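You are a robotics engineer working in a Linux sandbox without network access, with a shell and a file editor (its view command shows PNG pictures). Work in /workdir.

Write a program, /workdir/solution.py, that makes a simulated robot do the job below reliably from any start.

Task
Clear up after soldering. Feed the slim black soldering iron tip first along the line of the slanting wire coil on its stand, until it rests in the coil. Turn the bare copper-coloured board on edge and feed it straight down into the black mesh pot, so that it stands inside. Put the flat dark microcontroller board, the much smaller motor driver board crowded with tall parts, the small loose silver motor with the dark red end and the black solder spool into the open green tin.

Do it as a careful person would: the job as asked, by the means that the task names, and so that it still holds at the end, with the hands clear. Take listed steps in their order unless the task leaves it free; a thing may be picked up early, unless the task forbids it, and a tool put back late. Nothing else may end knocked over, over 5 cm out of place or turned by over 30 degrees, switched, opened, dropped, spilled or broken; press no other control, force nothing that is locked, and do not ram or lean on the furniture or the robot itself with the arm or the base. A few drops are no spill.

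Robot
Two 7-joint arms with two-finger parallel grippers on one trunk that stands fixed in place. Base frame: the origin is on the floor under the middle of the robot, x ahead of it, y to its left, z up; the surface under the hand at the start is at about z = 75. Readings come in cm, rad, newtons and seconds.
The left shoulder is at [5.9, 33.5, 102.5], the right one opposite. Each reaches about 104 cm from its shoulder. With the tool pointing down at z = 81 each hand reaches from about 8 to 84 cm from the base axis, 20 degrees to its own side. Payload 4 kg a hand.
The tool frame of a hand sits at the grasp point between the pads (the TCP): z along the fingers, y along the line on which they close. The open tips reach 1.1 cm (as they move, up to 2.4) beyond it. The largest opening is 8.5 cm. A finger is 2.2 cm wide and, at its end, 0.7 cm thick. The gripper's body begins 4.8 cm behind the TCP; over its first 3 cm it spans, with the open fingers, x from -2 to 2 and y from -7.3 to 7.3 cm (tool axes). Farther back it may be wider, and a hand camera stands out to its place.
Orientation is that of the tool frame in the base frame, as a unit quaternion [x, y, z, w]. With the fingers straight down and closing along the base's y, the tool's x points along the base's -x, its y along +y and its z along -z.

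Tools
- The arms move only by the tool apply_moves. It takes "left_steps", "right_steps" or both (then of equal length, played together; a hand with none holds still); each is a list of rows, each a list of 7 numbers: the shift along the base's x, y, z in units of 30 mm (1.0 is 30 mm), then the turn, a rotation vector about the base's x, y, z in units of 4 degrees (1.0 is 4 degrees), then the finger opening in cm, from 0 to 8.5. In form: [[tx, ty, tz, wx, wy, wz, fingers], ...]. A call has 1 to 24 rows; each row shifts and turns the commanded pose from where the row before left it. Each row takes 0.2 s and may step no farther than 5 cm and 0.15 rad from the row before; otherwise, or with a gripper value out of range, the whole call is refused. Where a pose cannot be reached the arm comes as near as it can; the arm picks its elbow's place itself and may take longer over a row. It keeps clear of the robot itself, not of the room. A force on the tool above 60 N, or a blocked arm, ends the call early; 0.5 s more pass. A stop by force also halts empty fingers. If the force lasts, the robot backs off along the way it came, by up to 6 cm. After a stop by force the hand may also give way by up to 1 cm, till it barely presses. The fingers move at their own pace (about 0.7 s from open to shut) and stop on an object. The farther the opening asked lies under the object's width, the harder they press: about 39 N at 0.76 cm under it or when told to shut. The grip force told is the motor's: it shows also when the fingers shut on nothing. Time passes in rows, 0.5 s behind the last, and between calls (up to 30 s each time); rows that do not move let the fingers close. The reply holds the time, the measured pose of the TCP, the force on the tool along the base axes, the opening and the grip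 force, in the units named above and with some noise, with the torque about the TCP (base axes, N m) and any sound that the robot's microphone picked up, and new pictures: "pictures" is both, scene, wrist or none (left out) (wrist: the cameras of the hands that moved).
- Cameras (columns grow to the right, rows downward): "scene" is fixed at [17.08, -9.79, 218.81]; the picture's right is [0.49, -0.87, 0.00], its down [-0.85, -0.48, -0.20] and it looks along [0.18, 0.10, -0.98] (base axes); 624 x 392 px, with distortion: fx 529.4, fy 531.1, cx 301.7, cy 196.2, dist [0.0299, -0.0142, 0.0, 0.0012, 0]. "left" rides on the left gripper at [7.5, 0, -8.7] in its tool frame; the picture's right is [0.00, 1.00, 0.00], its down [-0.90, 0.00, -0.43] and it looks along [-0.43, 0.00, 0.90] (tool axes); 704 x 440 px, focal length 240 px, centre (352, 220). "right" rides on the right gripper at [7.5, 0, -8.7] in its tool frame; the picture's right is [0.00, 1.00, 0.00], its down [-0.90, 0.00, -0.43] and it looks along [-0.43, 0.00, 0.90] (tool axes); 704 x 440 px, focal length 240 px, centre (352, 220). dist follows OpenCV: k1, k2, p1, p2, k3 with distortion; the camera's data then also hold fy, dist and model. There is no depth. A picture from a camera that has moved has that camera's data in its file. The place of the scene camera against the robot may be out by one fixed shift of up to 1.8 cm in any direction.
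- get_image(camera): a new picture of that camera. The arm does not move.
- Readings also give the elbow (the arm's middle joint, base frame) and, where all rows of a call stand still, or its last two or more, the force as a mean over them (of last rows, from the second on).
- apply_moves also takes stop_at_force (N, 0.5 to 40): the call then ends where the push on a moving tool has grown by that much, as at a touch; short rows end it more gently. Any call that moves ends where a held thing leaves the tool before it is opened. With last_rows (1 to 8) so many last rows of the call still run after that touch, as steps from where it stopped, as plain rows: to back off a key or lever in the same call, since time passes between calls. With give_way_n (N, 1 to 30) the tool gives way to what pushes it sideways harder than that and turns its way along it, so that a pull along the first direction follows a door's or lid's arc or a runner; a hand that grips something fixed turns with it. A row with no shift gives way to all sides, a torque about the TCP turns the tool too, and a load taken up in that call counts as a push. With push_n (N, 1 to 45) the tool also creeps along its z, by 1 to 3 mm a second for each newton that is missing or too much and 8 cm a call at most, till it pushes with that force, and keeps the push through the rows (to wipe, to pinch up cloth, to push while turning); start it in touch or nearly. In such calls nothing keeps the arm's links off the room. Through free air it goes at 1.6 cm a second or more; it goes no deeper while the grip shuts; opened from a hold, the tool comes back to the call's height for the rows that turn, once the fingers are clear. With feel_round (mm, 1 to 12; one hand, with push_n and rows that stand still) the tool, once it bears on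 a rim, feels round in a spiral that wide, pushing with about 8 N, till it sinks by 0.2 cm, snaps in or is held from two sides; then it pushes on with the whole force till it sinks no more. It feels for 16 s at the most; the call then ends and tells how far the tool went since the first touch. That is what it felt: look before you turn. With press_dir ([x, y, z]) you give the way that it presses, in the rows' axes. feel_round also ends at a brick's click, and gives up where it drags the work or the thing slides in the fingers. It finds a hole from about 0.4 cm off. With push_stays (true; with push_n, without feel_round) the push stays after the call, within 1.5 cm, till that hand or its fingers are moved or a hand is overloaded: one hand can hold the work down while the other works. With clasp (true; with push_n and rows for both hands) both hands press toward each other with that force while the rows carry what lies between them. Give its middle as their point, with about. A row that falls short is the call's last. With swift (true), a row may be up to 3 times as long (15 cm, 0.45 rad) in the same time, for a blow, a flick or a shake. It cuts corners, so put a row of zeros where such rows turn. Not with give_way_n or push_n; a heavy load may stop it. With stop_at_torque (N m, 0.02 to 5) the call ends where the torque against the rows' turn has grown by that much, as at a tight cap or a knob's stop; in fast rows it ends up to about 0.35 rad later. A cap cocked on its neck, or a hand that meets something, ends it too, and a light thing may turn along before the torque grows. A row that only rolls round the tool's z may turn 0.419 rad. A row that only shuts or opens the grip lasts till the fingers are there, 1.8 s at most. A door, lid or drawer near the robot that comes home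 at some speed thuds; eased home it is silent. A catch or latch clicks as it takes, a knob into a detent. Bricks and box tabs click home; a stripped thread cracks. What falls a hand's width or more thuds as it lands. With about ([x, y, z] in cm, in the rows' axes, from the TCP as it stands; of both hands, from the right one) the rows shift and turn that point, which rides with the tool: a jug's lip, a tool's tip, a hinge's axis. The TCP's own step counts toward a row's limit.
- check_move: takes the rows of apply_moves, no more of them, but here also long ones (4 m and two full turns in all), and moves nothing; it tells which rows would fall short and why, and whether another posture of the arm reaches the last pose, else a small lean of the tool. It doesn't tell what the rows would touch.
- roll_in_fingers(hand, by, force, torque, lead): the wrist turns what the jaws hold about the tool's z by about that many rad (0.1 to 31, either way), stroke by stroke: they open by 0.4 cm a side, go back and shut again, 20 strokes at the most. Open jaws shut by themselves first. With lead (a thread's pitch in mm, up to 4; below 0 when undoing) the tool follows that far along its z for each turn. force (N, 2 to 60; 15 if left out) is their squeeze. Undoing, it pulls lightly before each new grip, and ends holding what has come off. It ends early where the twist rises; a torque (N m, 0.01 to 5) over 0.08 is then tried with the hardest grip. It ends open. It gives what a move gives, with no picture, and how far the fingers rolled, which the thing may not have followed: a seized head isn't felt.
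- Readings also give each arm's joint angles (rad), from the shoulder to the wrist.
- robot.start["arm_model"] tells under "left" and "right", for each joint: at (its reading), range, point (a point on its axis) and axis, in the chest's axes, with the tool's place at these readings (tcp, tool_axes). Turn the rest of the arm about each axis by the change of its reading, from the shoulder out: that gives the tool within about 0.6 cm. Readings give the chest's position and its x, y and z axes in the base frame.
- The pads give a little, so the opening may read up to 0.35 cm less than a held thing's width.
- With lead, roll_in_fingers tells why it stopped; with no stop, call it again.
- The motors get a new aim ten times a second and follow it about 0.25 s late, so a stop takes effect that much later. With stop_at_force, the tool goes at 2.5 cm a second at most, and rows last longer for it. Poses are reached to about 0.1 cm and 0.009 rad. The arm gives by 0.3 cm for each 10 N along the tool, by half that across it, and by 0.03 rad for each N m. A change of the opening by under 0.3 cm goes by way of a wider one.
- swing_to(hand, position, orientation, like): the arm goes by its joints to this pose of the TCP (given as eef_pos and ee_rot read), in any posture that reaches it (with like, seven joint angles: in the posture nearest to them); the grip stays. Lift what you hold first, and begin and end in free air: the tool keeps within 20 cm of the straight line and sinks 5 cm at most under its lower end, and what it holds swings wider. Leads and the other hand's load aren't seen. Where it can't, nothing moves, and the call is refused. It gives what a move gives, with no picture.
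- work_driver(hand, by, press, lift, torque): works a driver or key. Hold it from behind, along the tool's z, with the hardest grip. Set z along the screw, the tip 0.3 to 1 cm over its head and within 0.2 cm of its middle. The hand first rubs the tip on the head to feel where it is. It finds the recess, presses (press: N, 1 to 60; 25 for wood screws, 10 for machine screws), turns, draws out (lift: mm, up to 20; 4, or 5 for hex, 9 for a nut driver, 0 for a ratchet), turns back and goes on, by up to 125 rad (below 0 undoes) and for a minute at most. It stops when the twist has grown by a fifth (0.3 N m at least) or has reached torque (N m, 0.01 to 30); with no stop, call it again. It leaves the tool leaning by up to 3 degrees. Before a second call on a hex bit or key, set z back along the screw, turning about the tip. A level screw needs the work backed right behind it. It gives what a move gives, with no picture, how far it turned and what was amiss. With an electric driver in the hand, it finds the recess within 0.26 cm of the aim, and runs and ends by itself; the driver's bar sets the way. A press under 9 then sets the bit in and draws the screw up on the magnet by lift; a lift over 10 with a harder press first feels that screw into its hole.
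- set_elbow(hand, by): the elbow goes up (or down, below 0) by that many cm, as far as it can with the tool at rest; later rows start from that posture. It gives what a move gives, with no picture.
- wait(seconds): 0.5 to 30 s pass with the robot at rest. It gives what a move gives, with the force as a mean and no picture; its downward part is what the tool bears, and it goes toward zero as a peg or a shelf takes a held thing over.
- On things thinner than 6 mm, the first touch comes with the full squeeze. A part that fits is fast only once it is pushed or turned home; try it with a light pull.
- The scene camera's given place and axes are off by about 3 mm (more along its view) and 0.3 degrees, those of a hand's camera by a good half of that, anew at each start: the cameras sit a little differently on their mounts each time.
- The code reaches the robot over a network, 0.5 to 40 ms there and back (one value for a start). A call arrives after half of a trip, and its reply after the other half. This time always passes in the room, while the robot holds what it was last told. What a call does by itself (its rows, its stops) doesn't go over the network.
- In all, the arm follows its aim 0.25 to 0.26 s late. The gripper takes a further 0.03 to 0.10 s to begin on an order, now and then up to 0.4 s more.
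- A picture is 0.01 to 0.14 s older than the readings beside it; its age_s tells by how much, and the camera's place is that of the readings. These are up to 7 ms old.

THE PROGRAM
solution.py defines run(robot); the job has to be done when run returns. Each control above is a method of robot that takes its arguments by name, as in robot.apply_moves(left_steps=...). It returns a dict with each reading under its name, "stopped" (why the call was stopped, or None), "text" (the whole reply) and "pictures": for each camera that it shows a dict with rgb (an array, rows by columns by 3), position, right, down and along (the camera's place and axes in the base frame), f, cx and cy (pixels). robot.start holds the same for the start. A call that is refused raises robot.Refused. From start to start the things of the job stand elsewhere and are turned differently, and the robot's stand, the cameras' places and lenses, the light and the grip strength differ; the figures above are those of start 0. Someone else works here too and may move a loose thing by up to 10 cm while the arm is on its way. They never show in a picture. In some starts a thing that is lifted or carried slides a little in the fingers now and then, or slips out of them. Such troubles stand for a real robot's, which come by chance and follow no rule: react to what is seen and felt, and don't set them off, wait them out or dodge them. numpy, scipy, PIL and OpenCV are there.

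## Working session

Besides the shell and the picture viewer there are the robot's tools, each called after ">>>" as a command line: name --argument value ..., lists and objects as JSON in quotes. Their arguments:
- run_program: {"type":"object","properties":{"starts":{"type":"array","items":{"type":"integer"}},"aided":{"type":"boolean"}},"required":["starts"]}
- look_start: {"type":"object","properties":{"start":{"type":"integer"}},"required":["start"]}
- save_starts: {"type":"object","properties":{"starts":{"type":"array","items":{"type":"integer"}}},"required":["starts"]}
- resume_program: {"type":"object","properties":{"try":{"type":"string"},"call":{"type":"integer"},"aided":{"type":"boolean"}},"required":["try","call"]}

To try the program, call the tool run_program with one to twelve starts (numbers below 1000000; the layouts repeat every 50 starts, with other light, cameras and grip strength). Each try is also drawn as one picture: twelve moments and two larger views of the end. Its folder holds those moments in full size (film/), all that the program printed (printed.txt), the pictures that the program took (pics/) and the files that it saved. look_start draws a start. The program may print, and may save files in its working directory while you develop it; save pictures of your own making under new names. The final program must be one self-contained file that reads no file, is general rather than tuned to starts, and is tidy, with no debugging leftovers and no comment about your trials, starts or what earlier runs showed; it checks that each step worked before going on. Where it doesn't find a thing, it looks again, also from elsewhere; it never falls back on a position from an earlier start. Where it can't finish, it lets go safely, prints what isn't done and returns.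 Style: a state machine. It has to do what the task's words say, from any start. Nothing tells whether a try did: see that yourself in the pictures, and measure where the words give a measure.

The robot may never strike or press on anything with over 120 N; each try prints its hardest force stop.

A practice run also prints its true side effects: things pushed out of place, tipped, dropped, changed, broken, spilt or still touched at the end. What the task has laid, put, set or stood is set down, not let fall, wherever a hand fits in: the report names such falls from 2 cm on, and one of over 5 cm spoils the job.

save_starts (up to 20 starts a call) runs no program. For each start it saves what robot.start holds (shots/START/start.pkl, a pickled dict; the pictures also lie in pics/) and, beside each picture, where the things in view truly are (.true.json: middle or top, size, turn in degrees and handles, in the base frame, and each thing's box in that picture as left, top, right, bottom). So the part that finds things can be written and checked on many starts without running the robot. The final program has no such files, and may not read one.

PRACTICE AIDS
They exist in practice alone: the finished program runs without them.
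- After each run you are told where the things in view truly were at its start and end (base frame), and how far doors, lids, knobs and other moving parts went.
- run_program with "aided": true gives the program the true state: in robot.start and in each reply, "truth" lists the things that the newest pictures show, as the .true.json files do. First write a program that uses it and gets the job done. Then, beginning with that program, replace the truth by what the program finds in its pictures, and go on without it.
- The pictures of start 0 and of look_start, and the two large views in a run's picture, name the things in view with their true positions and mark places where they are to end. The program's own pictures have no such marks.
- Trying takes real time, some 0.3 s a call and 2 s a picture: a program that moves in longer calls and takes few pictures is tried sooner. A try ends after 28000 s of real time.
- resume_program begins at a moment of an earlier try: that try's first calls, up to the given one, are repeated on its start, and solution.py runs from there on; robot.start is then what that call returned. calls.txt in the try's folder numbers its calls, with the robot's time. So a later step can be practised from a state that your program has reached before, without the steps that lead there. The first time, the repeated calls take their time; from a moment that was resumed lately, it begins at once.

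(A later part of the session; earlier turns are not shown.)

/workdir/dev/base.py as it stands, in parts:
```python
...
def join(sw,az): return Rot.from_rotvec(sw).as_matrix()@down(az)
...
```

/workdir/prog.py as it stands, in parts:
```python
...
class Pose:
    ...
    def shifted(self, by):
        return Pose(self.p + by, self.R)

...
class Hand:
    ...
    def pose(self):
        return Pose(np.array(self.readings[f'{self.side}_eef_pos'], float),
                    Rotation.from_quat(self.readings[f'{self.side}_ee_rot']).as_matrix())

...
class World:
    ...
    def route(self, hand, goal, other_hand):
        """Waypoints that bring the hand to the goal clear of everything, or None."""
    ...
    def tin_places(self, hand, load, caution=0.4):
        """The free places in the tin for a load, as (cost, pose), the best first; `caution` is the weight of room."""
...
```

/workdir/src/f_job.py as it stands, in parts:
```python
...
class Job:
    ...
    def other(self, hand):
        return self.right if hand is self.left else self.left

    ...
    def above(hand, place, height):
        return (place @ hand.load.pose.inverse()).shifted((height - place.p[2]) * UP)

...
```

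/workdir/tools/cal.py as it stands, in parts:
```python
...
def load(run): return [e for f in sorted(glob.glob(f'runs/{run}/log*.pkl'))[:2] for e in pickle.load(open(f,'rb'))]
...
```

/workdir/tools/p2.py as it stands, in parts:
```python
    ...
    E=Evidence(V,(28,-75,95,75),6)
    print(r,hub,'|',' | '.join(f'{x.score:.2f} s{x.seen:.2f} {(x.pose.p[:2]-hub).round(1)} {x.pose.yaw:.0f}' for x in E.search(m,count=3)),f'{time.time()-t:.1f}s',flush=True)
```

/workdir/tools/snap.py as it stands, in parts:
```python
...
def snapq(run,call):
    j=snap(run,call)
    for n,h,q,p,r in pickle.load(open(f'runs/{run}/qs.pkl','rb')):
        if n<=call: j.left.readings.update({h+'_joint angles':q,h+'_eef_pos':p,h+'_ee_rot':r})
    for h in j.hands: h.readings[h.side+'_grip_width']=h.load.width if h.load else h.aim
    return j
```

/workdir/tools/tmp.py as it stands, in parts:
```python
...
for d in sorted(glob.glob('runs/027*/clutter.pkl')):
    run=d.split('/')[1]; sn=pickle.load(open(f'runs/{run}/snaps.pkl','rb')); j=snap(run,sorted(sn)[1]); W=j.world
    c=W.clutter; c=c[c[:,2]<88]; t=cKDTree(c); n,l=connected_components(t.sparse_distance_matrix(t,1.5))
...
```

```bash
cd /workdir && ls runs | tail -12; ls runs/038_start81; grep -n "place_part\|hand_over\|aim_iron" runs/038_start81/log.txt | head -20; cat tools/setb.sh tools/show.sh; cat src/z_dev.py
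```

```text
037_start74
037_start75
038_start76
038_start77
038_start78
038_start79
038_start81
038_start83
038_start85
038_start86
038_start88
038_start89
calls.txt
clutter.pkl
film
film.png
log.txt
log00.pkl
log01.pkl
log02.pkl
log03.pkl
pics
printed.txt
qs.pkl
snaps.pkl
solution.py
28:[122] aim_iron iron/iron t=164.0 cpu=68
44:[153] hand_over board/board t=219.9 cpu=70
73:[231] hand_over board/board t=327.3 cpu=76
90:[277] hand_over board/board t=388.4 cpu=80
107:[332] place_part controller/controller t=472.9 cpu=85
130:[384] place_part spool/spool t=533.0 cpu=91
142:[410] place_part driver/driver t=568.6 cpu=95
154:[436] place_part motor/motor t=607.5 cpu=100
#!/bin/bash
# setbacks and oddities of a batch
for d in runs/$1_*; do echo "== $d"; grep -B${2:-4} -A1 -E "^(controller|spool|driver|motor|iron|board|survey):" $d/log.txt | grep -v "check " | cut -c1-140 | sed -e 's/stopped in row [0-9]* ([a-z]* hand): the force on the tool change[d ]*/STOP /'; grep -E "WRIST|lean|covered" $d/log.txt | cut -c1-60 | tr '\n' ';' | tr -s ' '; echo; done
#!/bin/bash
# condensed log: drops repeated check lines
awk '/check (left|right) hand would/{c++; if(c<=1) print substr($0,1,150); next} {if(c>1) print "      (+" c-1 " checks)"; c=0; print substr($0,1,170)}' $(ls runs/$1/log.txt 2>/dev/null || echo runs/$1/printed.txt) | sed -e 's/stopped in row [0-9]* ([a-z]* hand): the force on the tool changed */STOP /'


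# ---- development tracing
import pickle, time, traceback, functools
TR={'tin':'battery tin','board':'copper perfboard','pot':'pen pot','stand':'iron stand','iron':'cordless soldering iron','controller':'microcontroller board','driver':'motor driver board','motor':'small brushed motor','spool':'solder spool'}
RESUME=None; LIMIT=650
def pm(m): return m and (MODELS.index(m.model),m.pose.p,m.pose.R)
def snapshot(j):
    return dict(things={k:pm(m) for k,m in j.world.things.items()},clutter=j.world.clutter,spots=j.world.free_spots,done=set(j.done),litter=j.world.litter,fallen=set(j.world.fallen),roll=j.roll,lost=pm(j.lost),step=j.step,subject=j.subject,hand=j.hand.side,
      hands={h.side:dict(mount=(h.mount.p,h.mount.R),colour=h.bench_colour,aim=h.aim,load=h.load and (*pm(h.load),h.load.width)) for h in j.hands})
def restore(j,s):
    j.world.things={k:Match(MODELS[v[0]],Pose(v[1],v[2]),1.0) for k,v in s['things'].items()}; j.world.clutter=s['clutter'].astype(float); j.world.free_spots=s['spots']
    j.world.litter=s.get('litter',j.world.litter); j.world.fallen=s.get('fallen',set()); j.roll=s.get('roll',0); l=s.get('lost'); j.lost=l and Match(MODELS[l[0]],Pose(l[1],l[2]),0); j.done=s['done']; j.step=s['step']; j.subject=s['subject']; j.hand=getattr(j,s['hand'])
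    for h in j.hands:
        d=s['hands'][h.side]; h.mount=Pose(*d['mount']); h.bench_colour=d['colour']; h.aim=d['aim']; l=d['load']; h.load=l and Load(MODELS[l[0]],Pose(l[1],l[2]),l[3])
class Spy:
    def __init__(s,robot):
        s.r=robot; s.start=robot.start; s.Refused=robot.Refused; s.log=[]; s.snaps={}; s.held={}; s.q={}; s.qs=[]; s.n=RESUME[0] if RESUME else 0; s.files=0; s.truth={}; s.last=robot.start; s.state=''; s.job=None; s.note(robot.start); s.t0=time.process_time()
    def note(s,rep):
        for x in rep.get('truth') or []:
            k=x['name']+('_top' if 'top' in x else ''); o=s.truth.get(k)
            if o and k in TR.values() and 'centre' in x and np.linalg.norm(np.subtract(o['centre'],x['centre']))>0.25 and x['centre'][2]<82 and not any(h.load and TR[h.load.model.name]==k for h in s.job.hands): print('   TRUTH',k,o['centre'],'->',x['centre'],x['yaw'],x.get('tilt'))
            s.truth[k]=x
        if 'clock' in rep: s.last=rep
        if s.n>LIMIT+(RESUME[0] if RESUME else 0): raise RuntimeError('call limit')
        for h in ('left','right'):
            q=rep.get(h+'_joint angles')
            if q is not None: s.qs.append((s.n,h,q,rep[h+'_eef_pos'],rep[h+'_ee_rot']))
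            if q is not None and (q[5]<-0.3)!=s.q.get(h+'w',False): s.q[h+'w']=q[5]<-0.3; print(f'   [{s.n}] WRIST',h,np.round(q,1))
            if q is not None and abs(q[0])>1.7 and abs(abs(q[0])-s.q.get(h,0))>0.35: s.q[h]=abs(q[0]); print(f'   [{s.n}] Q',h,np.round(q,1),rep[h+'_eef_pos'])
        for h in s.job.hands if s.job and 'left_eef_pos' in rep else ():
            t=h.load and [x for x in rep.get('truth') or [] if x['name']==TR[h.load.model.name] and 'centre' in x]
            if not h.load: s.held.pop(h.side,None)
            if t:
                tool=Pose(np.array(rep[h.side+'_eef_pos']),Rotation.from_quat(rep[h.side+'_ee_rot']).as_matrix()); P=tool@h.load.pose; t=t[0]
                d=(t['centre']-P.apply([0,0,h.load.model.size[2]/2]))@tool.R
                a=t.get('tilt',0)-np.degrees(np.arccos(min(1,abs(P.R[2,0 if h.load.model.name=='iron' else 2])))); a=a if t.get('tilt',0)<=90 else 0
                o=s.held.get(h.side)
                if o is None or np.linalg.norm(o[0]-d)>0.22 or abs(o[1]-a)>3: print(f'   [{s.n}] HELD {h.load.model.name} off',d.round(2),round(a,1),'w',rep[h.side+'_grip_width'],'z',round(P.p[2],1)); s.held[h.side]=d,a
        return rep
    def apply_moves(s,**k):
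        s.n+=1; rep=s.note(s.r.apply_moves(**k)); h='left' if 'left_steps' in k else 'right'
        if rep['stopped']: print(f"   [{s.n}] {rep['clock']} {h} {rep['stopped'][:60]} p{rep[h+'_eef_pos']} F{rep[h+'_contact_force']} w{rep[h+'_grip_width']}")
        for w in ('thud','click','crack','sound','heard'):
            if w in rep['text']: i=rep['text'].index(w); print('   SOUND',rep['text'][max(0,i-30):i+60].replace('\n',' ')); break
        return rep
    def swing_to(s,**k):
        s.n+=1; rep=s.note(s.r.swing_to(**k)); print(f'   [{s.n}] SWING',rep['text'][:100],rep[k['hand']+'_joint angles']); return rep
    def check_move(s,**k):
        s.n+=1; rep=s.r.check_move(**k)
        if 'short' in rep['text']: print(f'   [{s.n}] check',rep['text'][:170])
        return rep
    def get_image(s,camera):
        s.n+=1; rep=s.note(s.r.get_image(camera=camera)); pic=dict(rep['pictures'][camera]); pic['png']=cv2.imencode('.png',pic.pop('rgb'))[1]
        h=s.job.left if camera=='left' else s.job.right
        s.log.append(dict(tag=s.state,n=s.n,cam=camera,pic=pic,truth=dict(s.truth),width=h.width,tool=(h.pose.p,h.pose.R),mount=(h.mount.p,h.mount.R),colour=h.bench_colour,subject=s.job.subject,
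            load=h.load and (MODELS.index(h.load.model),h.load.pose.p,h.load.pose.R,h.load.width),things={k:(MODELS.index(m.model),m.pose.p,m.pose.R) for k,m in s.job.world.things.items()}))
        if len(s.log)>=25: s.flush()
        return rep
    def flush(s):
        pickle.dump(s.log,open(f'log{s.files:02d}.pkl','wb')); s.files+=1; s.log=[]
def trace(spy):
    def state(n):
        f=getattr(Job,n)
        def g(self):
            spy.snaps[spy.n]=(n,snapshot(self)); spy.state=n; print(f'[{spy.n}] {n} {self.step}/{self.subject} t={spy.last["clock"]} cpu={time.process_time()-spy.t0:.0f}'); return f(self)
        setattr(Job,n,g)
    for n in 'survey move_aside take_iron aim_iron feed_iron leave_iron take_board hand_over feed_board check_board take_part place_part check_part recover find_lost review finish'.split(): state(n)
    def show(m):
        if m is None: return 'None'
        t=spy.truth.get(TR[m.model.name]); e=''
        if t and spy.start.get('truth'): e=f" err {(m.pose.p[:2]-t['centre'][:2]).round(2)} {wrap(m.pose.yaw-t['yaw']-90*(m.model.name=='iron'),m.model.period or 1):.1f}"
        return f'{m.model.name}#{MODELS.index(m.model)} {m.score:.2f} seen {m.seen:.2f} {m.pose.p.round(2)} {m.pose.yaw:.0f}{e}'
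    def after(cls,n,say):
        f=getattr(cls,n)
        def g(*a,**k):
            r=f(*a,**k); say(r,*a); return r
        setattr(cls,n,g)
    after(World,'spot',lambda r,w,name,views,around,radius: print(f'   [{spy.n}] spot r{radius} v{len(views)}',show(r)))
    def mapped(r,w,*a):
        for m in w.things.values(): print('   survey',show(m))
        pickle.dump((w.clutter,w.free_spots),open('clutter.pkl','wb')); print('   clutter',len(w.clutter),'spots',len(w.free_spots))
    after(World,'map_clutter',mapped)
    after(Job,'calibrate',lambda r,j,h,p: print('   mount',h.side,h.mount.p.round(2),np.degrees(Rotation.from_matrix(h.mount.R).as_rotvec()).round(2)))
    after(Sight,'shift',lambda r,s,m,p: print(f'   [{spy.n}] shift',{3:'coil',4:'handle'}[len(m)],r[0][:2].round(2),round(r[1],2)))
    after(Job,'board_lean',lambda r,j: print(f'   [{spy.n}] lean',r))
    after(World,'covered',lambda r,*a: print(f'   [{spy.n}] covered',r))
    after(Job,'in_place',lambda r,j,n,v: print(f'   [{spy.n}] in_place',n,r))
    after(Hand,'fingers',lambda r,h,o: print(f"   [{spy.n}] fingers {h.side} {o:.2f} w{h.width} g{spy.last[h.side+'_grip_force']} F{spy.last[h.side+'_contact_force']} p{h.pose.p} z{h.pose.R[:,2].round(2)} az{h.azimuth(h.pose):.0f}"))
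import builtins
def run(robot):
    global print
    print=functools.partial(builtins.print,file=open('log.txt','w'),flush=True)
    spy=Spy(robot); trace(spy); job=spy.job=Job(spy)
    try:
        if RESUME:
            restore(job,pickle.loads(RESUME[2])); job.run(getattr(job,RESUME[1]))
        else: job.run()
    except Exception: builtins.print(traceback.format_exc()[-600:]); print(traceback.format_exc())
    spy.flush(); pickle.dump(spy.snaps,open("snaps.pkl","wb")); pickle.dump(spy.qs,open("qs.pkl","wb"))
    for k in TR.values():
        t=spy.truth.get(k)
        if t and k in (TR['iron'],TR['board']): print('END',k,t['centre'],t['yaw'],t.get('tilt'))
    builtins.print('setbacks',{k:v for k,v in job.setbacks.items() if v},'done',len(job.done),'cpu',round(time.process_time()))
```

```bash
cd /workdir && cat > /tmp/rt.py <<'E'
from tools.snap import *
import glob
for d in sorted(glob.glob('runs/038_start*'))[:6]:
    run=d[5:]; sn=pickle.load(open(d+'/snaps.pkl','rb'))
    for k,(st,_) in sn.items():
        if st!='place_part': continue
        j=snapq(run,k); h=j.hand; P=h.pose@h.load.pose
        put(h,h.pose.shifted((S.LOW-P.p[2])*S.UP))
        t=time.time()
        _,place=next(j.world.tin_places(h,h.load,0.4)); goal=j.above(h,place,S.HIGH)
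        r=j.world.route(h,goal,j.other(h))
        chain=[h.pose]+(r or [])
        print(run,k,h.load.model.name,h.side,f'{time.time()-t:.1f}s',r and ' '.join(f'{np.linalg.norm((b.p-a.p)[:2]):.0f}@{(b@h.load.pose).p[2]-75:.1f}' for a,b in zip(chain,chain[1:])))
E
PYTHONPATH=. python3 /tmp/rt.py
```

```text
Traceback (most recent call last):
  File "/tmp/rt.py", line 1, in <module>
    from tools.snap import *
  File "/workdir/tools/snap.py", line 1, in <module>
    from tools.eye import *
  File "/workdir/tools/eye.py", line 2, in <module>
    from tools.dat import *
  File "/workdir/tools/dat.py", line 1, in <module>
    import pickle,cv2,numpy as np,glob
ModuleNotFoundError: No module named 'cv2'
```

```bash
cd /workdir && cp /tmp/rt.py tools/rt.py && python3 -m tools.rt
```

```text
038_start76 209 controller left 0.5s 3@4.0 0@7.3 16@7.3 0@6.3
038_start76 235 spool left 0.3s 3@4.0 0@7.3 13@7.3 0@6.3
038_start76 260 driver left 0.3s 6@4.0 0@7.3 10@7.3 0@6.3
038_start76 283 motor left 0.4s 19@4.0 0@7.3 10@7.3 0@6.3
038_start77 216 controller left 0.4s 3@4.0 0@7.3 15@7.3 0@6.3
038_start77 241 spool left 0.4s 6@4.0 0@7.3 16@7.3 0@6.3
038_start77 268 driver left 0.3s 0@7.3 19@7.3 0@6.3
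038_start77 296 motor left 0.3s 3@4.0 0@7.3 14@7.3 0@6.3
038_start78 203 controller left 0.3s 0@7.3 12@7.3 0@6.3
038_start78 226 spool left 0.4s 7@4.0 0@7.3 10@7.3 0@6.3
038_start78 278 driver left 0.3s 3@4.0 0@7.3 11@7.3 0@6.3
038_start78 301 motor left 0.4s 7@4.0 0@7.3 17@7.3 0@6.3
038_start79 223 controller left 0.3s 0@7.3 14@7.3 0@6.3
038_start79 249 spool left 0.4s 3@4.0 0@7.3 15@7.3 0@6.3
038_start79 273 driver left 0.4s 16@4.0 0@7.3 13@7.3 0@6.3
038_start79 297 motor left 0.3s 10@4.0 0@7.3 13@7.3 0@6.3
038_start81 332 controller left 0.5s 6@4.0 0@7.3 16@7.3 0@6.3
038_start81 384 spool left 0.4s 10@4.0 0@7.3 14@7.3 0@6.3
038_start81 410 driver left 0.5s 6@4.0 0@7.3 12@7.3 0@6.3
038_start81 436 motor left 0.4s 14@4.0 0@7.3 10@7.3 0@6.3
038_start83 230 controller left 0.3s 0@7.3 24@7.3 0@6.3
038_start83 255 spool left 0.3s 3@4.0 0@7.3 10@7.3 0@6.3
038_start83 282 driver left 0.3s 0@7.3 18@7.3 0@6.3
038_start83 309 motor left 0.3s 7@4.0 0@7.3 14@7.3 0@6.3
```

>>> run_program --starts '[100,101,102,103,104,105,106,107,108,109]' --aided true

```text
start 100: the program ran to its end; ended at 458 s after 309 calls; force stops 0; side effects: none; picture: runs/039_start100/film.png
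truly, at the start (base frame, cm): cordless soldering iron middle [38.8, -8.8, 75.6], turned -90.0 degrees; iron stand coil top [57.0, -6.0, 76.2], turned -90.0 degrees; copper perfboard middle [50.0, -6.9, 75.1], turned -171.0 degrees; pen pot top [56.5, -43.3, 75.4], turned 31.0 degrees; microcontroller board middle [40.2, -16.8, 75.7], turned 108.0 degrees; battery tin top [50.0, 22.0, 75.4], turned -90.0 degrees; motor driver board middle [65.6, 15.9, 76.4], turned 176.0 degrees; small brushed motor middle [38.8, 19.0, 76.2], turned 21.0 degrees; solder spool middle [37.3, 36.8, 76.7], turned 97.0 degrees; battery tin middle [50.0, 22.0, 77.5], turned -90.0 degrees; iron stand middle [57.0, -8.0, 78.2], turned -90.0 degrees; data cable middle [67.6, -16.2, 75.3]; pen pot middle [56.5, -43.3, 79.9], turned 31.0 degrees; transmitter power switch middle [74.6, 13.9, 81.0], slid to 0.0 (shut 0.0, open 0.8); usb plug middle [72.3, -11.2, 75.4], turned 17.0 degrees; earphone splitter middle [66.6, 32.4, 75.3], turned 165.0 degrees
truly, at the end (base frame, cm): cordless soldering iron middle [56.9, -8.9, 81.1], turned 17.0 degrees; iron stand coil top [56.9, -5.1, 76.2], turned -90.0 degrees; copper perfboard middle [56.5, -44.9, 78.6], turned -180.0 degrees; pen pot top [56.5, -43.3, 75.4], turned 31.0 degrees; microcontroller board middle [50.4, 18.1, 76.1], turned 0.0 degrees; battery tin top [50.0, 22.0, 75.4], turned -90.0 degrees; motor driver board middle [46.7, 23.5, 76.8], turned 179.0 degrees; small brushed motor middle [54.1, 24.0, 76.5], turned -4.0 degrees; solder spool middle [50.1, 27.1, 77.1], turned 2.0 degrees; pen pot middle [56.5, -43.3, 79.9], turned 31.0 degrees; battery tin middle [50.0, 22.0, 77.5], turned -90.0 degrees; iron power switch middle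 [56.1, -10.9, 83.3], slid to 0.0 (shut 0.0, open 0.6); earphone splitter middle [66.6, 32.4, 75.3], turned 165.0 degrees; bench brush middle [70.0, -46.0, 76.4], turned -80.0 degrees
truly, parts that move: transmitter power switch slides from 0 (shut) to 8 (open) mm: 0 at the start, 0 to 0 on the way, 0 at the end; front left motor turns from 0 (shut) to 360 (open) degrees: 0 at the start, 0 to 0 on the way, 0 at the end; front right motor turns from 0 (shut) to 360 (open) degrees: -0 at the start, -0 to -0 on the way, -0 at the end; roll trim slider slides from -8 (shut) to 8 (open) mm: -0 at the start, -0 to -0 on the way, -0 at the end; pitch stick turns from 0 (shut) to 24 (open) degrees: 0 at the start, 0 to 0 on the way, 0 at the end; roll gimbal turns from 0 (shut) to 24 (open) degrees: -0 at the start, -0 to -0 on the way, -0 at the end; sprung minus contact slides from 0 (shut) to 5 (open) mm: -0 at the start, -0 to -0 on the way, -0 at the end; kitchen scale tare button slides from 0 (shut) to 2 (open) mm: -0 at the start, -0 to -0 on the way, -0 at the end
setbacks {} done 6 cpu 105

start 101: the program ran to its end; ended at 471 s after 333 calls; force stops 0; side effects: none; picture: runs/039_start101/film.png
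truly, at the start (base frame, cm): cordless soldering iron middle [48.8, -8.8, 75.6], turned -90.0 degrees; iron stand coil top [67.0, -6.0, 76.2], turned -90.0 degrees; copper perfboard middle [55.6, -17.6, 75.1], turned 149.0 degrees; pen pot top [56.5, -51.2, 75.4], turned 82.0 degrees; microcontroller board middle [47.9, 20.7, 75.7], turned 171.0 degrees; battery tin top [64.9, 14.1, 75.4], turned 86.0 degrees; motor driver board middle [63.2, 1.5, 76.4], turned 173.0 degrees; small brushed motor middle [54.8, 35.1, 76.2], turned -60.0 degrees; solder spool middle [48.2, 28.9, 76.7], turned 39.0 degrees; battery tin middle [64.9, 14.1, 77.5], turned 86.0 degrees; iron stand middle [67.0, -8.0, 78.2], turned -90.0 degrees; anticlockwise propeller middle [73.9, 58.5, 98.0], turned -90.0 degrees
truly, at the end (base frame, cm): cordless soldering iron middle [67.0, -8.8, 81.1], turned 20.0 degrees; iron stand coil top [67.0, -5.1, 76.2], turned -90.0 degrees; copper perfboard middle [56.5, -53.0, 78.6], turned -178.0 degrees; pen pot top [56.5, -51.2, 75.4], turned 82.0 degrees; microcontroller board middle [64.2, 10.2, 76.1], turned 177.0 degrees; battery tin top [64.9, 14.1, 75.4], turned 86.0 degrees; motor driver board middle [69.2, 15.6, 76.8], turned -95.0 degrees; small brushed motor middle [61.3, 17.4, 76.5], turned -94.0 degrees; solder spool middle [65.1, 19.2, 77.1], turned -63.0 degrees; pen pot middle [56.5, -51.2, 79.9], turned 82.0 degrees; anticlockwise propeller middle [73.9, 58.5, 98.0], turned -90.0 degrees; front left motor middle [73.9, 58.5, 94.8], turned to 0.0 degrees (shut 0.0, open 360.0)
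truly, parts that move: front left motor turns from 0 (shut) to 360 (open) degrees: 0 at the start, 0 to 0 on the way, 0 at the end; front right motor turns from 0 (shut) to 360 (open) degrees: -0 at the start, -0 to -0 on the way, -0 at the end; transmitter power switch slides from 0 (shut) to 8 (open) mm: 0 at the start, 0 to 0 on the way, 0 at the end; roll trim slider slides from -8 (shut) to 8 (open) mm: -0 at the start, -0 to -0 on the way, -0 at the end; pitch stick turns from 0 (shut) to 24 (open) degrees: 0 at the start, 0 to 0 on the way, 0 at the end; sprung minus contact slides from 0 (shut) to 5 (open) mm: -0 at the start, -0 to -0 on the way, -0 at the end; kitchen scale tare button slides from 0 (shut) to 2 (open) mm: -0 at the start, -0 to -0 on the way, -0 at the end; iron power switch slides from 0 (shut) to 6 (open) mm: 0 at the start, 0 to 0 on the way, 0 at the end
setbacks {'iron': 1} done 6 cpu 109

start 102: the program ran to its end; ended at 642 s after 405 calls; force stops 0; side effects: none; picture: runs/039_start102/film.png
truly, at the start (base frame, cm): cordless soldering iron middle [38.8, -8.8, 75.6], turned -90.0 degrees; iron stand coil top [57.0, -6.0, 76.2], turned -90.0 degrees; copper perfboard middle [52.7, -24.1, 75.1], turned -108.0 degrees; pen pot top [39.1, -47.6, 75.4], turned 168.0 degrees; microcontroller board middle [46.4, -0.7, 75.7], turned -123.0 degrees; battery tin top [46.8, 22.3, 75.4], turned 130.0 degrees; motor driver board middle [56.8, 3.8, 76.4], turned 168.0 degrees; small brushed motor middle [40.3, 49.3, 76.2], turned -19.0 degrees; solder spool middle [53.5, 52.3, 76.7], turned -167.0 degrees; iron stand middle [57.0, -8.0, 78.2], turned -90.0 degrees; data cable middle [67.6, -16.2, 75.3];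 battery tin middle [46.8, 22.3, 77.5], turned 130.0 degrees; usb plug middle [72.3, -11.2, 75.4], turned 17.0 degrees; round data plug middle [74.2, 8.2, 77.1], turned -14.0 degrees; transmitter power switch middle [74.6, 13.9, 81.0], slid to 0.0 (shut 0.0, open 0.8); pen pot middle [39.1, -47.6, 79.9], turned 168.0 degrees
truly, at the end (base frame, cm): cordless soldering iron middle [57.1, -8.9, 81.1], turned 16.0 degrees; iron stand coil top [57.1, -5.1, 76.2], turned -90.0 degrees; copper perfboard middle [39.2, -49.5, 78.6], turned -178.0 degrees; pen pot top [39.1, -47.6, 75.4], turned 168.0 degrees; microcontroller board middle [49.5, 19.2, 76.1], turned -141.0 degrees; battery tin top [46.8, 22.3, 75.4], turned 130.0 degrees; motor driver board middle [48.2, 26.1, 76.8], turned -128.0 degrees; small brushed motor middle [43.0, 19.7, 76.5], turned 130.0 degrees; solder spool middle [43.6, 24.6, 77.1], turned 85.0 degrees; pen pot middle [39.1, -47.6, 79.9], turned 168.0 degrees; anticlockwise propeller middle [63.9, 58.5, 98.0], turned -90.0 degrees; front left motor middle [63.9, 58.5, 94.8], turned to 0.0 degrees (shut 0.0, open 360.0); battery tin middle [46.8, 22.3, 77.5], turned 130.0 degrees; iron power switch middle [56.3, -10.9, 83.3], slid to 0.0 (shut 0.0, open 0.6); bench brush middle [70.0, -46.0, 76.4], turned -80.0 degrees
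truly, parts that move: transmitter power switch slides from 0 (shut) to 8 (open) mm: 0 at the start, 0 to 0 on the way, 0 at the end; front left motor turns from 0 (shut) to 360 (open) degrees: 0 at the start, 0 to 0 on the way, 0 at the end; front right motor turns from 0 (shut) to 360 (open) degrees: -0 at the start, -0 to -0 on the way, -0 at the end; roll gimbal turns from 0 (shut) to 24 (open) degrees: -0 at the start, -0 to -0 on the way, -0 at the end; pitch stick turns from 0 (shut) to 24 (open) degrees: 0 at the start, 0 to 0 on the way, 0 at the end; right channel knob turns from 0 (shut) to 270 (open) degrees: 0 at the start, 0 to 0 on the way, 0 at the end; sprung minus contact slides from 0 (shut) to 5 (open) mm: -0 at the start, -0 to -0 on the way, -0 at the end; kitchen scale tare button slides from 0 (shut) to 2 (open) mm: -0 at the start, -0 to -0 on the way, -0 at the end
setbacks {'board': 1, 'motor': 1} done 6 cpu 149

start 103: the program ran to its end; ended at 597 s after 422 calls; force stops 0; side effects: none; picture: runs/039_start103/film.png
truly, at the start (base frame, cm): cordless soldering iron middle [43.8, -3.8, 75.6], turned -90.0 degrees; iron stand coil top [62.0, -1.0, 76.2], turned -90.0 degrees; copper perfboard middle [60.7, -15.5, 75.1], turned -29.0 degrees; pen pot top [57.4, -51.8, 75.4], turned -91.0 degrees; microcontroller board middle [50.9, 10.8, 75.7], turned -136.0 degrees; battery tin top [50.4, 26.8, 75.4], turned -22.0 degrees; motor driver board middle [69.1, 20.5, 76.4], turned -77.0 degrees; small brushed motor middle [44.5, 53.4, 76.2], turned 104.0 degrees; solder spool middle [42.4, 46.3, 76.7], turned -88.0 degrees; battery tin middle [50.4, 26.8, 77.5], turned -22.0 degrees; iron stand middle [62.0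, -3.0, 78.2], turned -90.0 degrees; earphone splitter middle [71.6, 37.4, 75.3], turned 165.0 degrees; anticlockwise propeller middle [68.9, 63.5, 98.0], turned -90.0 degrees; front left motor middle [68.9, 63.5, 94.8], turned to 0.0 degrees (shut 0.0, open 360.0); transmitter power switch middle [79.6, 18.9, 81.0], slid to 0.0 (shut 0.0, open 0.8)
truly, at the end (base frame, cm): cordless soldering iron middle [62.0, -4.2, 81.1], turned 18.0 degrees; iron stand coil top [62.0, -0.4, 76.2], turned -90.0 degrees; copper perfboard middle [57.4, -53.5, 78.6], turned -178.0 degrees; pen pot top [57.4, -51.8, 75.4], turned -91.0 degrees; microcontroller board middle [54.0, 25.0, 76.1], turned -112.0 degrees; battery tin top [50.4, 26.8, 75.4], turned -22.0 degrees; motor driver board middle [49.9, 31.2, 76.8], turned -23.0 degrees; small brushed motor middle [46.7, 23.6, 76.5], turned 158.0 degrees; solder spool middle [45.8, 28.6, 77.1], turned -126.0 degrees; pen pot middle [57.4, -51.8, 79.9], turned -91.0 degrees; battery tin middle [50.4, 26.8, 77.5], turned -22.0 degrees; anticlockwise propeller middle [68.9, 63.5, 98.0], turned -90.0 degrees; front left motor middle [68.9, 63.5, 94.8], turned to 0.0 degrees (shut 0.0, open 360.0); earphone splitter middle [71.6, 37.4, 75.3], turned 165.0 degrees
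truly, parts that move: front left motor turns from 0 (shut) to 360 (open) degrees: 0 at the start, 0 to 0 on the way, 0 at the end; transmitter power switch slides from 0 (shut) to 8 (open) mm: 0 at the start, 0 to 0 on the way, 0 at the end; yaw trim slider slides from -8 (shut) to 8 (open) mm: -0 at the start, -0 to -0 on the way, -0 at the end; roll trim slider slides from -8 (shut) to 8 (open) mm: -0 at the start, -0 to -0 on the way, -0 at the end; pitch stick turns from 0 (shut) to 24 (open) degrees: 0 at the start, 0 to 0 on the way, 0 at the end; pitch trim slider slides from -8 (shut) to 8 (open) mm: -0 at the start, -0 to -0 on the way, -0 at the end; kitchen scale tare button slides from 0 (shut) to 2 (open) mm: -0 at the start, -0 to -0 on the way, -0 at the end; sprung minus contact slides from 0 (shut) to 5 (open) mm: -0 at the start, -0 to -0 on the way, -0 at the end
setbacks {'board': 3} done 6 cpu 111

start 104: the program ran to its end; ended at 470 s after 312 calls; force stops 0; side effects: none; picture: runs/039_start104/film.png
truly, at the start (base frame, cm): cordless soldering iron middle [38.8, -8.8, 75.6], turned -90.0 degrees; iron stand coil top [57.0, -6.0, 76.2], turned -90.0 degrees; copper perfboard middle [49.1, -18.2, 75.1], turned 101.0 degrees; pen pot top [47.5, -36.3, 75.4], turned 94.0 degrees; microcontroller board middle [39.3, 0.5, 75.7], turned 88.0 degrees; battery tin top [50.1, 19.6, 75.4], turned 89.0 degrees; motor driver board middle [67.5, 20.0, 76.4], turned -64.0 degrees; small brushed motor middle [51.9, 33.3, 76.2], turned 112.0 degrees; solder spool middle [47.9, 45.2, 76.7], turned -61.0 degrees; battery tin middle [50.1, 19.6, 77.5], turned 89.0 degrees; iron stand middle [57.0, -8.0, 78.2], turned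 -90.0 degrees; earphone splitter middle [66.6, 32.4, 75.3], turned 165.0 degrees; clockwise propeller middle [84.1, 33.4, 98.0], turned -90.0 degrees; front right motor middle [84.1, 33.4, 94.8], turned to -0.0 degrees (shut 0.0, open 360.0); anticlockwise propeller middle [63.9, 58.5, 98.0], turned -90.0 degrees; front left motor middle [63.9, 58.5, 94.8], turned to 0.0 degrees (shut 0.0, open 360.0)
truly, at the end (base frame, cm): cordless soldering iron middle [56.9, -8.9, 81.1], turned 15.0 degrees; iron stand coil top [56.9, -5.1, 76.2], turned -91.0 degrees; copper perfboard middle [47.6, -38.0, 78.7], turned 0.0 degrees; pen pot top [47.5, -36.3, 75.4], turned 94.0 degrees; microcontroller board middle [49.6, 15.9, 76.1], turned -1.0 degrees; battery tin top [50.1, 19.6, 75.4], turned 89.0 degrees; motor driver board middle [54.4, 21.2, 76.8], turned -91.0 degrees; small brushed motor middle [46.2, 21.7, 76.5], turned 89.0 degrees; solder spool middle [50.1, 24.5, 77.1], turned 145.0 degrees; pen pot middle [47.5, -36.3, 79.9], turned 94.0 degrees; anticlockwise propeller middle [63.9, 58.5, 98.0], turned -90.0 degrees; front left motor middle [63.9, 58.5, 94.8], turned to 0.0 degrees (shut 0.0, open 360.0); battery tin middle [50.1, 19.6, 77.5], turned 89.0 degrees; iron power switch middle [56.0, -10.9, 83.3], slid to 0.0 (shut 0.0, open 0.6)
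truly, parts that move: front right motor turns from 0 (shut) to 360 (open) degrees: -0 at the start, -0 to -0 on the way, -0 at the end; front left motor turns from 0 (shut) to 360 (open) degrees: 0 at the start, 0 to 0 on the way, 0 at the end; pitch stick turns from 0 (shut) to 24 (open) degrees: 0 at the start, 0 to 0 on the way, 0 at the end; transmitter power switch slides from 0 (shut) to 8 (open) mm: 0 at the start, 0 to 0 on the way, 0 at the end; roll gimbal turns from 0 (shut) to 24 (open) degrees: -0 at the start, -0 to -0 on the way, -0 at the end; sprung minus contact slides from 0 (shut) to 5 (open) mm: -0 at the start, -0 to -0 on the way, -0 at the end; kitchen scale tare button slides from 0 (shut) to 2 (open) mm: -0 at the start, -0 to -0 on the way, -0 at the end; roll trim slider slides from -8 (shut) to 8 (open) mm: -0 at the start, -0 to -0 on the way, -0 at the end
setbacks {} done 6 cpu 108

start 105: the program ran to its end; ended at 653 s after 536 calls; force stops 0; side effects: perfboard on the floor; picture: runs/039_start105/film.png
truly, at the start (base frame, cm): cordless soldering iron middle [43.8, -8.8, 75.6], turned -90.0 degrees; iron stand coil top [62.0, -6.0, 76.2], turned -90.0 degrees; copper perfboard middle [43.5, -37.1, 75.1], turned -178.0 degrees; pen pot top [51.7, -27.7, 75.4], turned -87.0 degrees; microcontroller board middle [43.7, -2.7, 75.7], turned 57.0 degrees; battery tin top [55.9, 18.0, 75.4], turned 165.0 degrees; motor driver board middle [55.5, 0.6, 76.4], turned -29.0 degrees; small brushed motor middle [47.0, 39.8, 76.2], turned 64.0 degrees; solder spool middle [53.8, 36.9, 76.7], turned -91.0 degrees; pen pot middle [51.7, -27.7, 79.9], turned -87.0 degrees; iron stand middle [62.0, -8.0, 78.2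], turned -90.0 degrees; battery tin middle [55.9, 18.0, 77.5], turned 165.0 degrees; data cable middle [72.6, -16.2, 75.3]
truly, at the end (base frame, cm): cordless soldering iron middle [62.0, -9.1, 81.1], turned 17.0 degrees; iron stand coil top [61.9, -5.4, 76.2], turned -89.0 degrees; pen pot top [51.7, -27.7, 75.4], turned -87.0 degrees; microcontroller board middle [59.5, 17.0, 76.1], turned 75.0 degrees; battery tin top [55.9, 18.0, 75.4], turned 165.0 degrees; motor driver board middle [54.5, 22.5, 76.8], turned -17.0 degrees; small brushed motor middle [53.2, 14.1, 76.5], turned 165.0 degrees; solder spool middle [51.2, 19.3, 77.1], turned -104.0 degrees; pen pot middle [51.7, -27.7, 79.9], turned -87.0 degrees; battery tin middle [55.9, 18.0, 77.5], turned 165.0 degrees; iron power switch middle [61.2, -11.2, 83.3], slid to 0.0 (shut 0.0, open 0.6)
truly, parts that move: transmitter power switch slides from 0 (shut) to 8 (open) mm: 0 at the start, 0 to 0 on the way, 0 at the end; pitch stick turns from 0 (shut) to 24 (open) degrees: 0 at the start, 0 to 0 on the way, 0 at the end; front right motor turns from 0 (shut) to 360 (open) degrees: -0 at the start, -0 to -0 on the way, -0 at the end; front left motor turns from 0 (shut) to 360 (open) degrees: 0 at the start, 0 to 0 on the way, 0 at the end; roll trim slider slides from -8 (shut) to 8 (open) mm: -0 at the start, -0 to -0 on the way, -0 at the end; kitchen scale tare button slides from 0 (shut) to 2 (open) mm: -0 at the start, -0 to -0 on the way, -0 at the end; sprung minus contact slides from 0 (shut) to 5 (open) mm: -0 at the start, -0 to -0 on the way, -0 at the end; iron power switch slides from 0 (shut) to 6 (open) mm: 0 at the start, 0 to 0 on the way, 0 at the end
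setbacks {'board': 10, 'driver': 1} done 5 cpu 125

start 106: the program ran to its end; ended at 500 s after 335 calls; force stops 0; side effects: none; picture: runs/039_start106/film.png
truly, at the start (base frame, cm): cordless soldering iron middle [43.8, -3.8, 75.6], turned -90.0 degrees; iron stand coil top [62.0, -1.0, 76.2], turned -90.0 degrees; copper perfboard middle [43.7, -22.3, 75.1], turned 108.0 degrees; pen pot top [55.3, -32.0, 75.4], turned 54.0 degrees; microcontroller board middle [62.9, 26.9, 75.7], turned 109.0 degrees; battery tin top [48.4, 41.6, 75.4], turned 6.0 degrees; motor driver board middle [43.4, 1.6, 76.4], turned -25.0 degrees; small brushed motor middle [44.6, 30.0, 76.2], turned -69.0 degrees; solder spool middle [47.4, 56.1, 76.7], turned 34.0 degrees; battery tin middle [48.4, 41.6, 77.5], turned 6.0 degrees; pen pot middle [55.3, -32.0, 79.9], turned 54.0 degrees; iron stand middle [62.0, -3.0, 78.2], turned -90.0 degrees; anticlockwise propeller middle [68.9, 63.5, 98.0], turned -90.0 degrees; front left motor middle [68.9, 63.5, 94.8], turned to 0.0 degrees (shut 0.0, open 360.0); data cable middle [72.6, -11.2, 75.3]
truly, at the end (base frame, cm): cordless soldering iron middle [62.0, -4.1, 81.1], turned 17.0 degrees; iron stand coil top [62.0, -0.4, 76.2], turned -90.0 degrees; copper perfboard middle [55.3, -33.7, 78.6], turned 1.0 degrees; pen pot top [55.3, -32.0, 75.4], turned 54.0 degrees; microcontroller board middle [44.6, 41.0, 76.1], turned 97.0 degrees; battery tin top [48.4, 41.6, 75.4], turned 6.0 degrees; motor driver board middle [50.2, 46.1, 76.8], turned -176.0 degrees; small brushed motor middle [49.5, 37.8, 76.5], turned 6.0 degrees; solder spool middle [53.6, 42.2, 77.1], turned -20.0 degrees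; battery tin middle [48.4, 41.6, 77.5], turned 6.0 degrees; pen pot middle [55.3, -32.0, 79.9], turned 54.0 degrees; anticlockwise propeller middle [68.9, 63.5, 98.0], turned -90.0 degrees; front left motor middle [68.9, 63.5, 94.8], turned to 0.0 degrees (shut 0.0, open 360.0)
truly, parts that move: front left motor turns from 0 (shut) to 360 (open) degrees: 0 at the start, 0 to 0 on the way, 0 at the end; pitch stick turns from 0 (shut) to 24 (open) degrees: 0 at the start, 0 to 0 on the way, 0 at the end; front right motor turns from 0 (shut) to 360 (open) degrees: -0 at the start, -0 to -0 on the way, -0 at the end; transmitter power switch slides from 0 (shut) to 8 (open) mm: 0 at the start, 0 to 0 on the way, 0 at the end; roll trim slider slides from -8 (shut) to 8 (open) mm: -0 at the start, -0 to -0 on the way, -0 at the end; kitchen scale tare button slides from 0 (shut) to 2 (open) mm: -0 at the start, -0 to -0 on the way, -0 at the end; sprung minus contact slides from 0 (shut) to 5 (open) mm: -0 at the start, -0 to -0 on the way, -0 at the end; roll gimbal turns from 0 (shut) to 24 (open) degrees: -0 at the start, -0 to -0 on the way, -0 at the end
setbacks {'board': 1} done 6 cpu 104

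start 107: the program ran to its end; ended at 484 s after 338 calls; force stops 0; side effects: none; picture: runs/039_start107/film.png
truly, at the start (base frame, cm): cordless soldering iron middle [48.8, -8.8, 75.6], turned -90.0 degrees; iron stand coil top [67.0, -6.0, 76.2], turned -90.0 degrees; copper perfboard middle [55.2, -18.1, 75.1], turned -83.0 degrees; pen pot top [55.7, -51.5, 75.4], turned 97.0 degrees; microcontroller board middle [74.1, 12.6, 75.7], turned 167.0 degrees; battery tin top [55.5, 19.6, 75.4], turned 160.0 degrees; motor driver board middle [64.9, -2.2, 76.4], turned -177.0 degrees; small brushed motor middle [65.7, 45.1, 76.2], turned 68.0 degrees; solder spool middle [57.9, 39.2, 76.7], turned 63.0 degrees; battery tin middle [55.5, 19.6, 77.5], turned 160.0 degrees; iron stand middle [67.0, -8.0, 78.2], turned -90.0 degrees; data cable middle [77.6, -16.2, 75.3]; pen pot middle [55.7, -51.5, 79.9], turned 97.0 degrees; earphone splitter middle [76.6, 32.4, 75.3], turned 165.0 degrees; usb plug middle [82.3, -11.2, 75.4], turned 17.0 degrees; round data plug middle [84.2, 8.2, 77.1], turned -14.0 degrees
truly, at the end (base frame, cm): cordless soldering iron middle [67.1, -9.0, 81.1], turned 18.0 degrees; iron stand coil top [67.0, -5.2, 76.2], turned -89.0 degrees; copper perfboard middle [55.8, -53.2, 78.6], turned -180.0 degrees; pen pot top [55.7, -51.5, 75.4], turned 97.0 degrees; microcontroller board middle [58.8, 19.6, 76.1], turned -153.0 degrees; battery tin top [55.5, 19.6, 75.4], turned 160.0 degrees; motor driver board middle [52.8, 16.2, 76.8], turned 159.0 degrees; small brushed motor middle [53.8, 24.7, 76.5], turned 160.0 degrees; solder spool middle [50.8, 21.4, 77.1], turned 32.0 degrees; pen pot middle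 [55.7, -51.5, 79.9], turned 97.0 degrees; anticlockwise propeller middle [73.9, 58.5, 98.0], turned -90.0 degrees; front left motor middle [73.9, 58.5, 94.8], turned to 0.0 degrees (shut 0.0, open 360.0); battery tin middle [55.5, 19.6, 77.5], turned 160.0 degrees
truly, parts that move: front left motor turns from 0 (shut) to 360 (open) degrees: 0 at the start, 0 to 0 on the way, 0 at the end; transmitter power switch slides from 0 (shut) to 8 (open) mm: 0 at the start, 0 to 0 on the way, 0 at the end; yaw trim slider slides from -8 (shut) to 8 (open) mm: -0 at the start, -0 to -0 on the way, -0 at the end; roll trim slider slides from -8 (shut) to 8 (open) mm: -0 at the start, -0 to -0 on the way, -0 at the end; pitch stick turns from 0 (shut) to 24 (open) degrees: 0 at the start, 0 to 0 on the way, 0 at the end; sprung minus contact slides from 0 (shut) to 5 (open) mm: -0 at the start, -0 to -0 on the way, -0 at the end; kitchen scale tare button slides from 0 (shut) to 2 (open) mm: -0 at the start, -0 to -0 on the way, -0 at the end; iron power switch slides from 0 (shut) to 6 (open) mm: 0 at the start, 0 to 0 on the way, 0 at the end
setbacks {'board': 1} done 6 cpu 106

start 108: the program ran to its end; ended at 460 s after 309 calls; force stops 0; side effects: none; picture: runs/039_start108/film.png
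truly, at the start (base frame, cm): cordless soldering iron middle [43.8, -8.8, 75.6], turned -90.0 degrees; iron stand coil top [62.0, -6.0, 76.2], turned -90.0 degrees; copper perfboard middle [44.7, -33.4, 75.1], turned 11.0 degrees; pen pot top [52.9, -41.6, 75.4], turned -97.0 degrees; microcontroller board middle [49.3, 1.7, 75.7], turned -108.0 degrees; battery tin top [55.0, 22.0, 75.4], turned -90.0 degrees; motor driver board middle [69.7, 15.0, 76.4], turned 7.0 degrees; small brushed motor middle [45.4, 13.7, 76.2], turned -160.0 degrees; solder spool middle [54.3, 35.3, 76.7], turned -85.0 degrees; battery tin middle [55.0, 22.0, 77.5], turned -90.0 degrees; pen pot middle [52.9, -41.6, 79.9], turned -97.0 degrees; iron stand middle [62.0, -8.0, 78.2], turned -90.0 degrees; data cable middle [72.6, -16.2, 75.3]; earphone splitter middle [71.6, 32.4, 75.3], turned 165.0 degrees; round data plug middle [79.2, 8.2, 77.1], turned -14.0 degrees; usb plug middle [77.3, -11.2, 75.4], turned 17.0 degrees
truly, at the end (base frame, cm): cordless soldering iron middle [61.9, -8.7, 81.1], turned 17.0 degrees; iron stand coil top [61.8, -5.0, 76.2], turned -89.0 degrees; copper perfboard middle [53.1, -43.3, 78.6], turned 1.0 degrees; pen pot top [52.9, -41.6, 75.4], turned -97.0 degrees; microcontroller board middle [54.9, 18.0, 76.1], turned -180.0 degrees; battery tin top [55.0, 22.0, 75.4], turned -90.0 degrees; motor driver board middle [58.8, 24.4, 76.8], turned 91.0 degrees; small brushed motor middle [51.4, 24.8, 76.5], turned -45.0 degrees; solder spool middle [54.9, 27.1, 77.1], turned 100.0 degrees; pen pot middle [52.9, -41.6, 79.9], turned -97.0 degrees; anticlockwise propeller middle [68.9, 58.5, 98.0], turned -90.0 degrees; front left motor middle [68.9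, 58.5, 94.8], turned to 0.0 degrees (shut 0.0, open 360.0); battery tin middle [55.0, 22.0, 77.5], turned -90.0 degrees; iron power switch middle [61.1, -10.7, 83.3], slid to 0.0 (shut 0.0, open 0.6)
truly, parts that move: front left motor turns from 0 (shut) to 360 (open) degrees: 0 at the start, 0 to 0 on the way, 0 at the end; front right motor turns from 0 (shut) to 360 (open) degrees: -0 at the start, -0 to -0 on the way, -0 at the end; transmitter power switch slides from 0 (shut) to 8 (open) mm: 0 at the start, 0 to 0 on the way, 0 at the end; roll trim slider slides from -8 (shut) to 8 (open) mm: -0 at the start, -0 to -0 on the way, -0 at the end; pitch stick turns from 0 (shut) to 24 (open) degrees: 0 at the start, 0 to 0 on the way, 0 at the end; kitchen scale tare button slides from 0 (shut) to 2 (open) mm: -0 at the start, -0 to -0 on the way, -0 at the end; sprung minus contact slides from 0 (shut) to 5 (open) mm: -0 at the start, -0 to -0 on the way, -0 at the end; roll gimbal turns from 0 (shut) to 24 (open) degrees: -0 at the start, -0 to -0 on the way, -0 at the end
setbacks {} done 6 cpu 101

start 109: the program ran to its end; ended at 492 s after 337 calls; force stops 0; side effects: none; picture: runs/039_start109/film.png
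truly, at the start (base frame, cm): cordless soldering iron middle [48.8, -8.8, 75.6], turned -90.0 degrees; iron stand coil top [67.0, -6.0, 76.2], turned -90.0 degrees; copper perfboard middle [52.3, -37.5, 75.1], turned -150.0 degrees; pen pot top [61.3, -20.0, 75.4], turned -141.0 degrees; microcontroller board middle [50.3, 3.5, 75.7], turned 102.0 degrees; battery tin top [62.4, 19.3, 75.4], turned -14.0 degrees; motor driver board middle [59.6, 1.7, 76.4], turned -93.0 degrees; small brushed motor middle [54.4, 43.9, 76.2], turned 10.0 degrees; solder spool middle [77.4, 24.7, 76.7], turned 17.0 degrees; pen pot middle [61.3, -20.0, 79.9], turned -141.0 degrees; battery tin middle [62.4, 19.3, 77.5], turned -14.0 degrees; iron stand middle [67.0, -8.0, 78.2], turned -90.0 degrees; data cable middle [77.6, -16.2, 75.3]; earphone splitter middle [76.6, 32.4, 75.3], turned 165.0 degrees; transmitter power switch middle [84.6, 13.9, 81.0], slid to 0.0 (shut 0.0, open 0.8); usb plug middle [82.3, -11.2, 75.4], turned 17.0 degrees
truly, at the end (base frame, cm): cordless soldering iron middle [67.0, -8.9, 81.1], turned 16.0 degrees; iron stand coil top [67.0, -5.2, 76.2], turned -90.0 degrees; copper perfboard middle [61.3, -21.7, 78.6], turned 178.0 degrees; pen pot top [61.3, -20.0, 75.4], turned -141.0 degrees; microcontroller board middle [66.5, 18.6, 76.1], turned 76.0 degrees; battery tin top [62.4, 19.3, 75.4], turned -14.0 degrees; motor driver board middle [59.8, 15.8, 76.8], turned 166.0 degrees; small brushed motor middle [60.6, 23.8, 76.5], turned -14.0 degrees; solder spool middle [57.7, 20.1, 77.1], turned 5.0 degrees; anticlockwise propeller middle [73.9, 58.5, 98.0], turned -90.0 degrees; pen pot middle [61.3, -20.0, 79.9], turned -141.0 degrees; battery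 tin middle [62.4, 19.3, 77.5], turned -14.0 degrees
truly, parts that move: transmitter power switch slides from 0 (shut) to 8 (open) mm: 0 at the start, 0 to 0 on the way, 0 at the end; front left motor turns from 0 (shut) to 360 (open) degrees: 0 at the start, 0 to 0 on the way, 0 at the end; yaw trim slider slides from -8 (shut) to 8 (open) mm: -0 at the start, -0 to -0 on the way, -0 at the end; roll trim slider slides from -8 (shut) to 8 (open) mm: -0 at the start, -0 to -0 on the way, -0 at the end; pitch stick turns from 0 (shut) to 24 (open) degrees: 0 at the start, 0 to 0 on the way, 0 at the end; kitchen scale tare button slides from 0 (shut) to 2 (open) mm: -0 at the start, -0 to -0 on the way, -0 at the end; sprung minus contact slides from 0 (shut) to 5 (open) mm: -0 at the start, -0 to -0 on the way, -0 at the end; iron power switch slides from 0 (shut) to 6 (open) mm: 0 at the start, 0 to 0 on the way, 0 at the end
setbacks {} done 6 cpu 102
```

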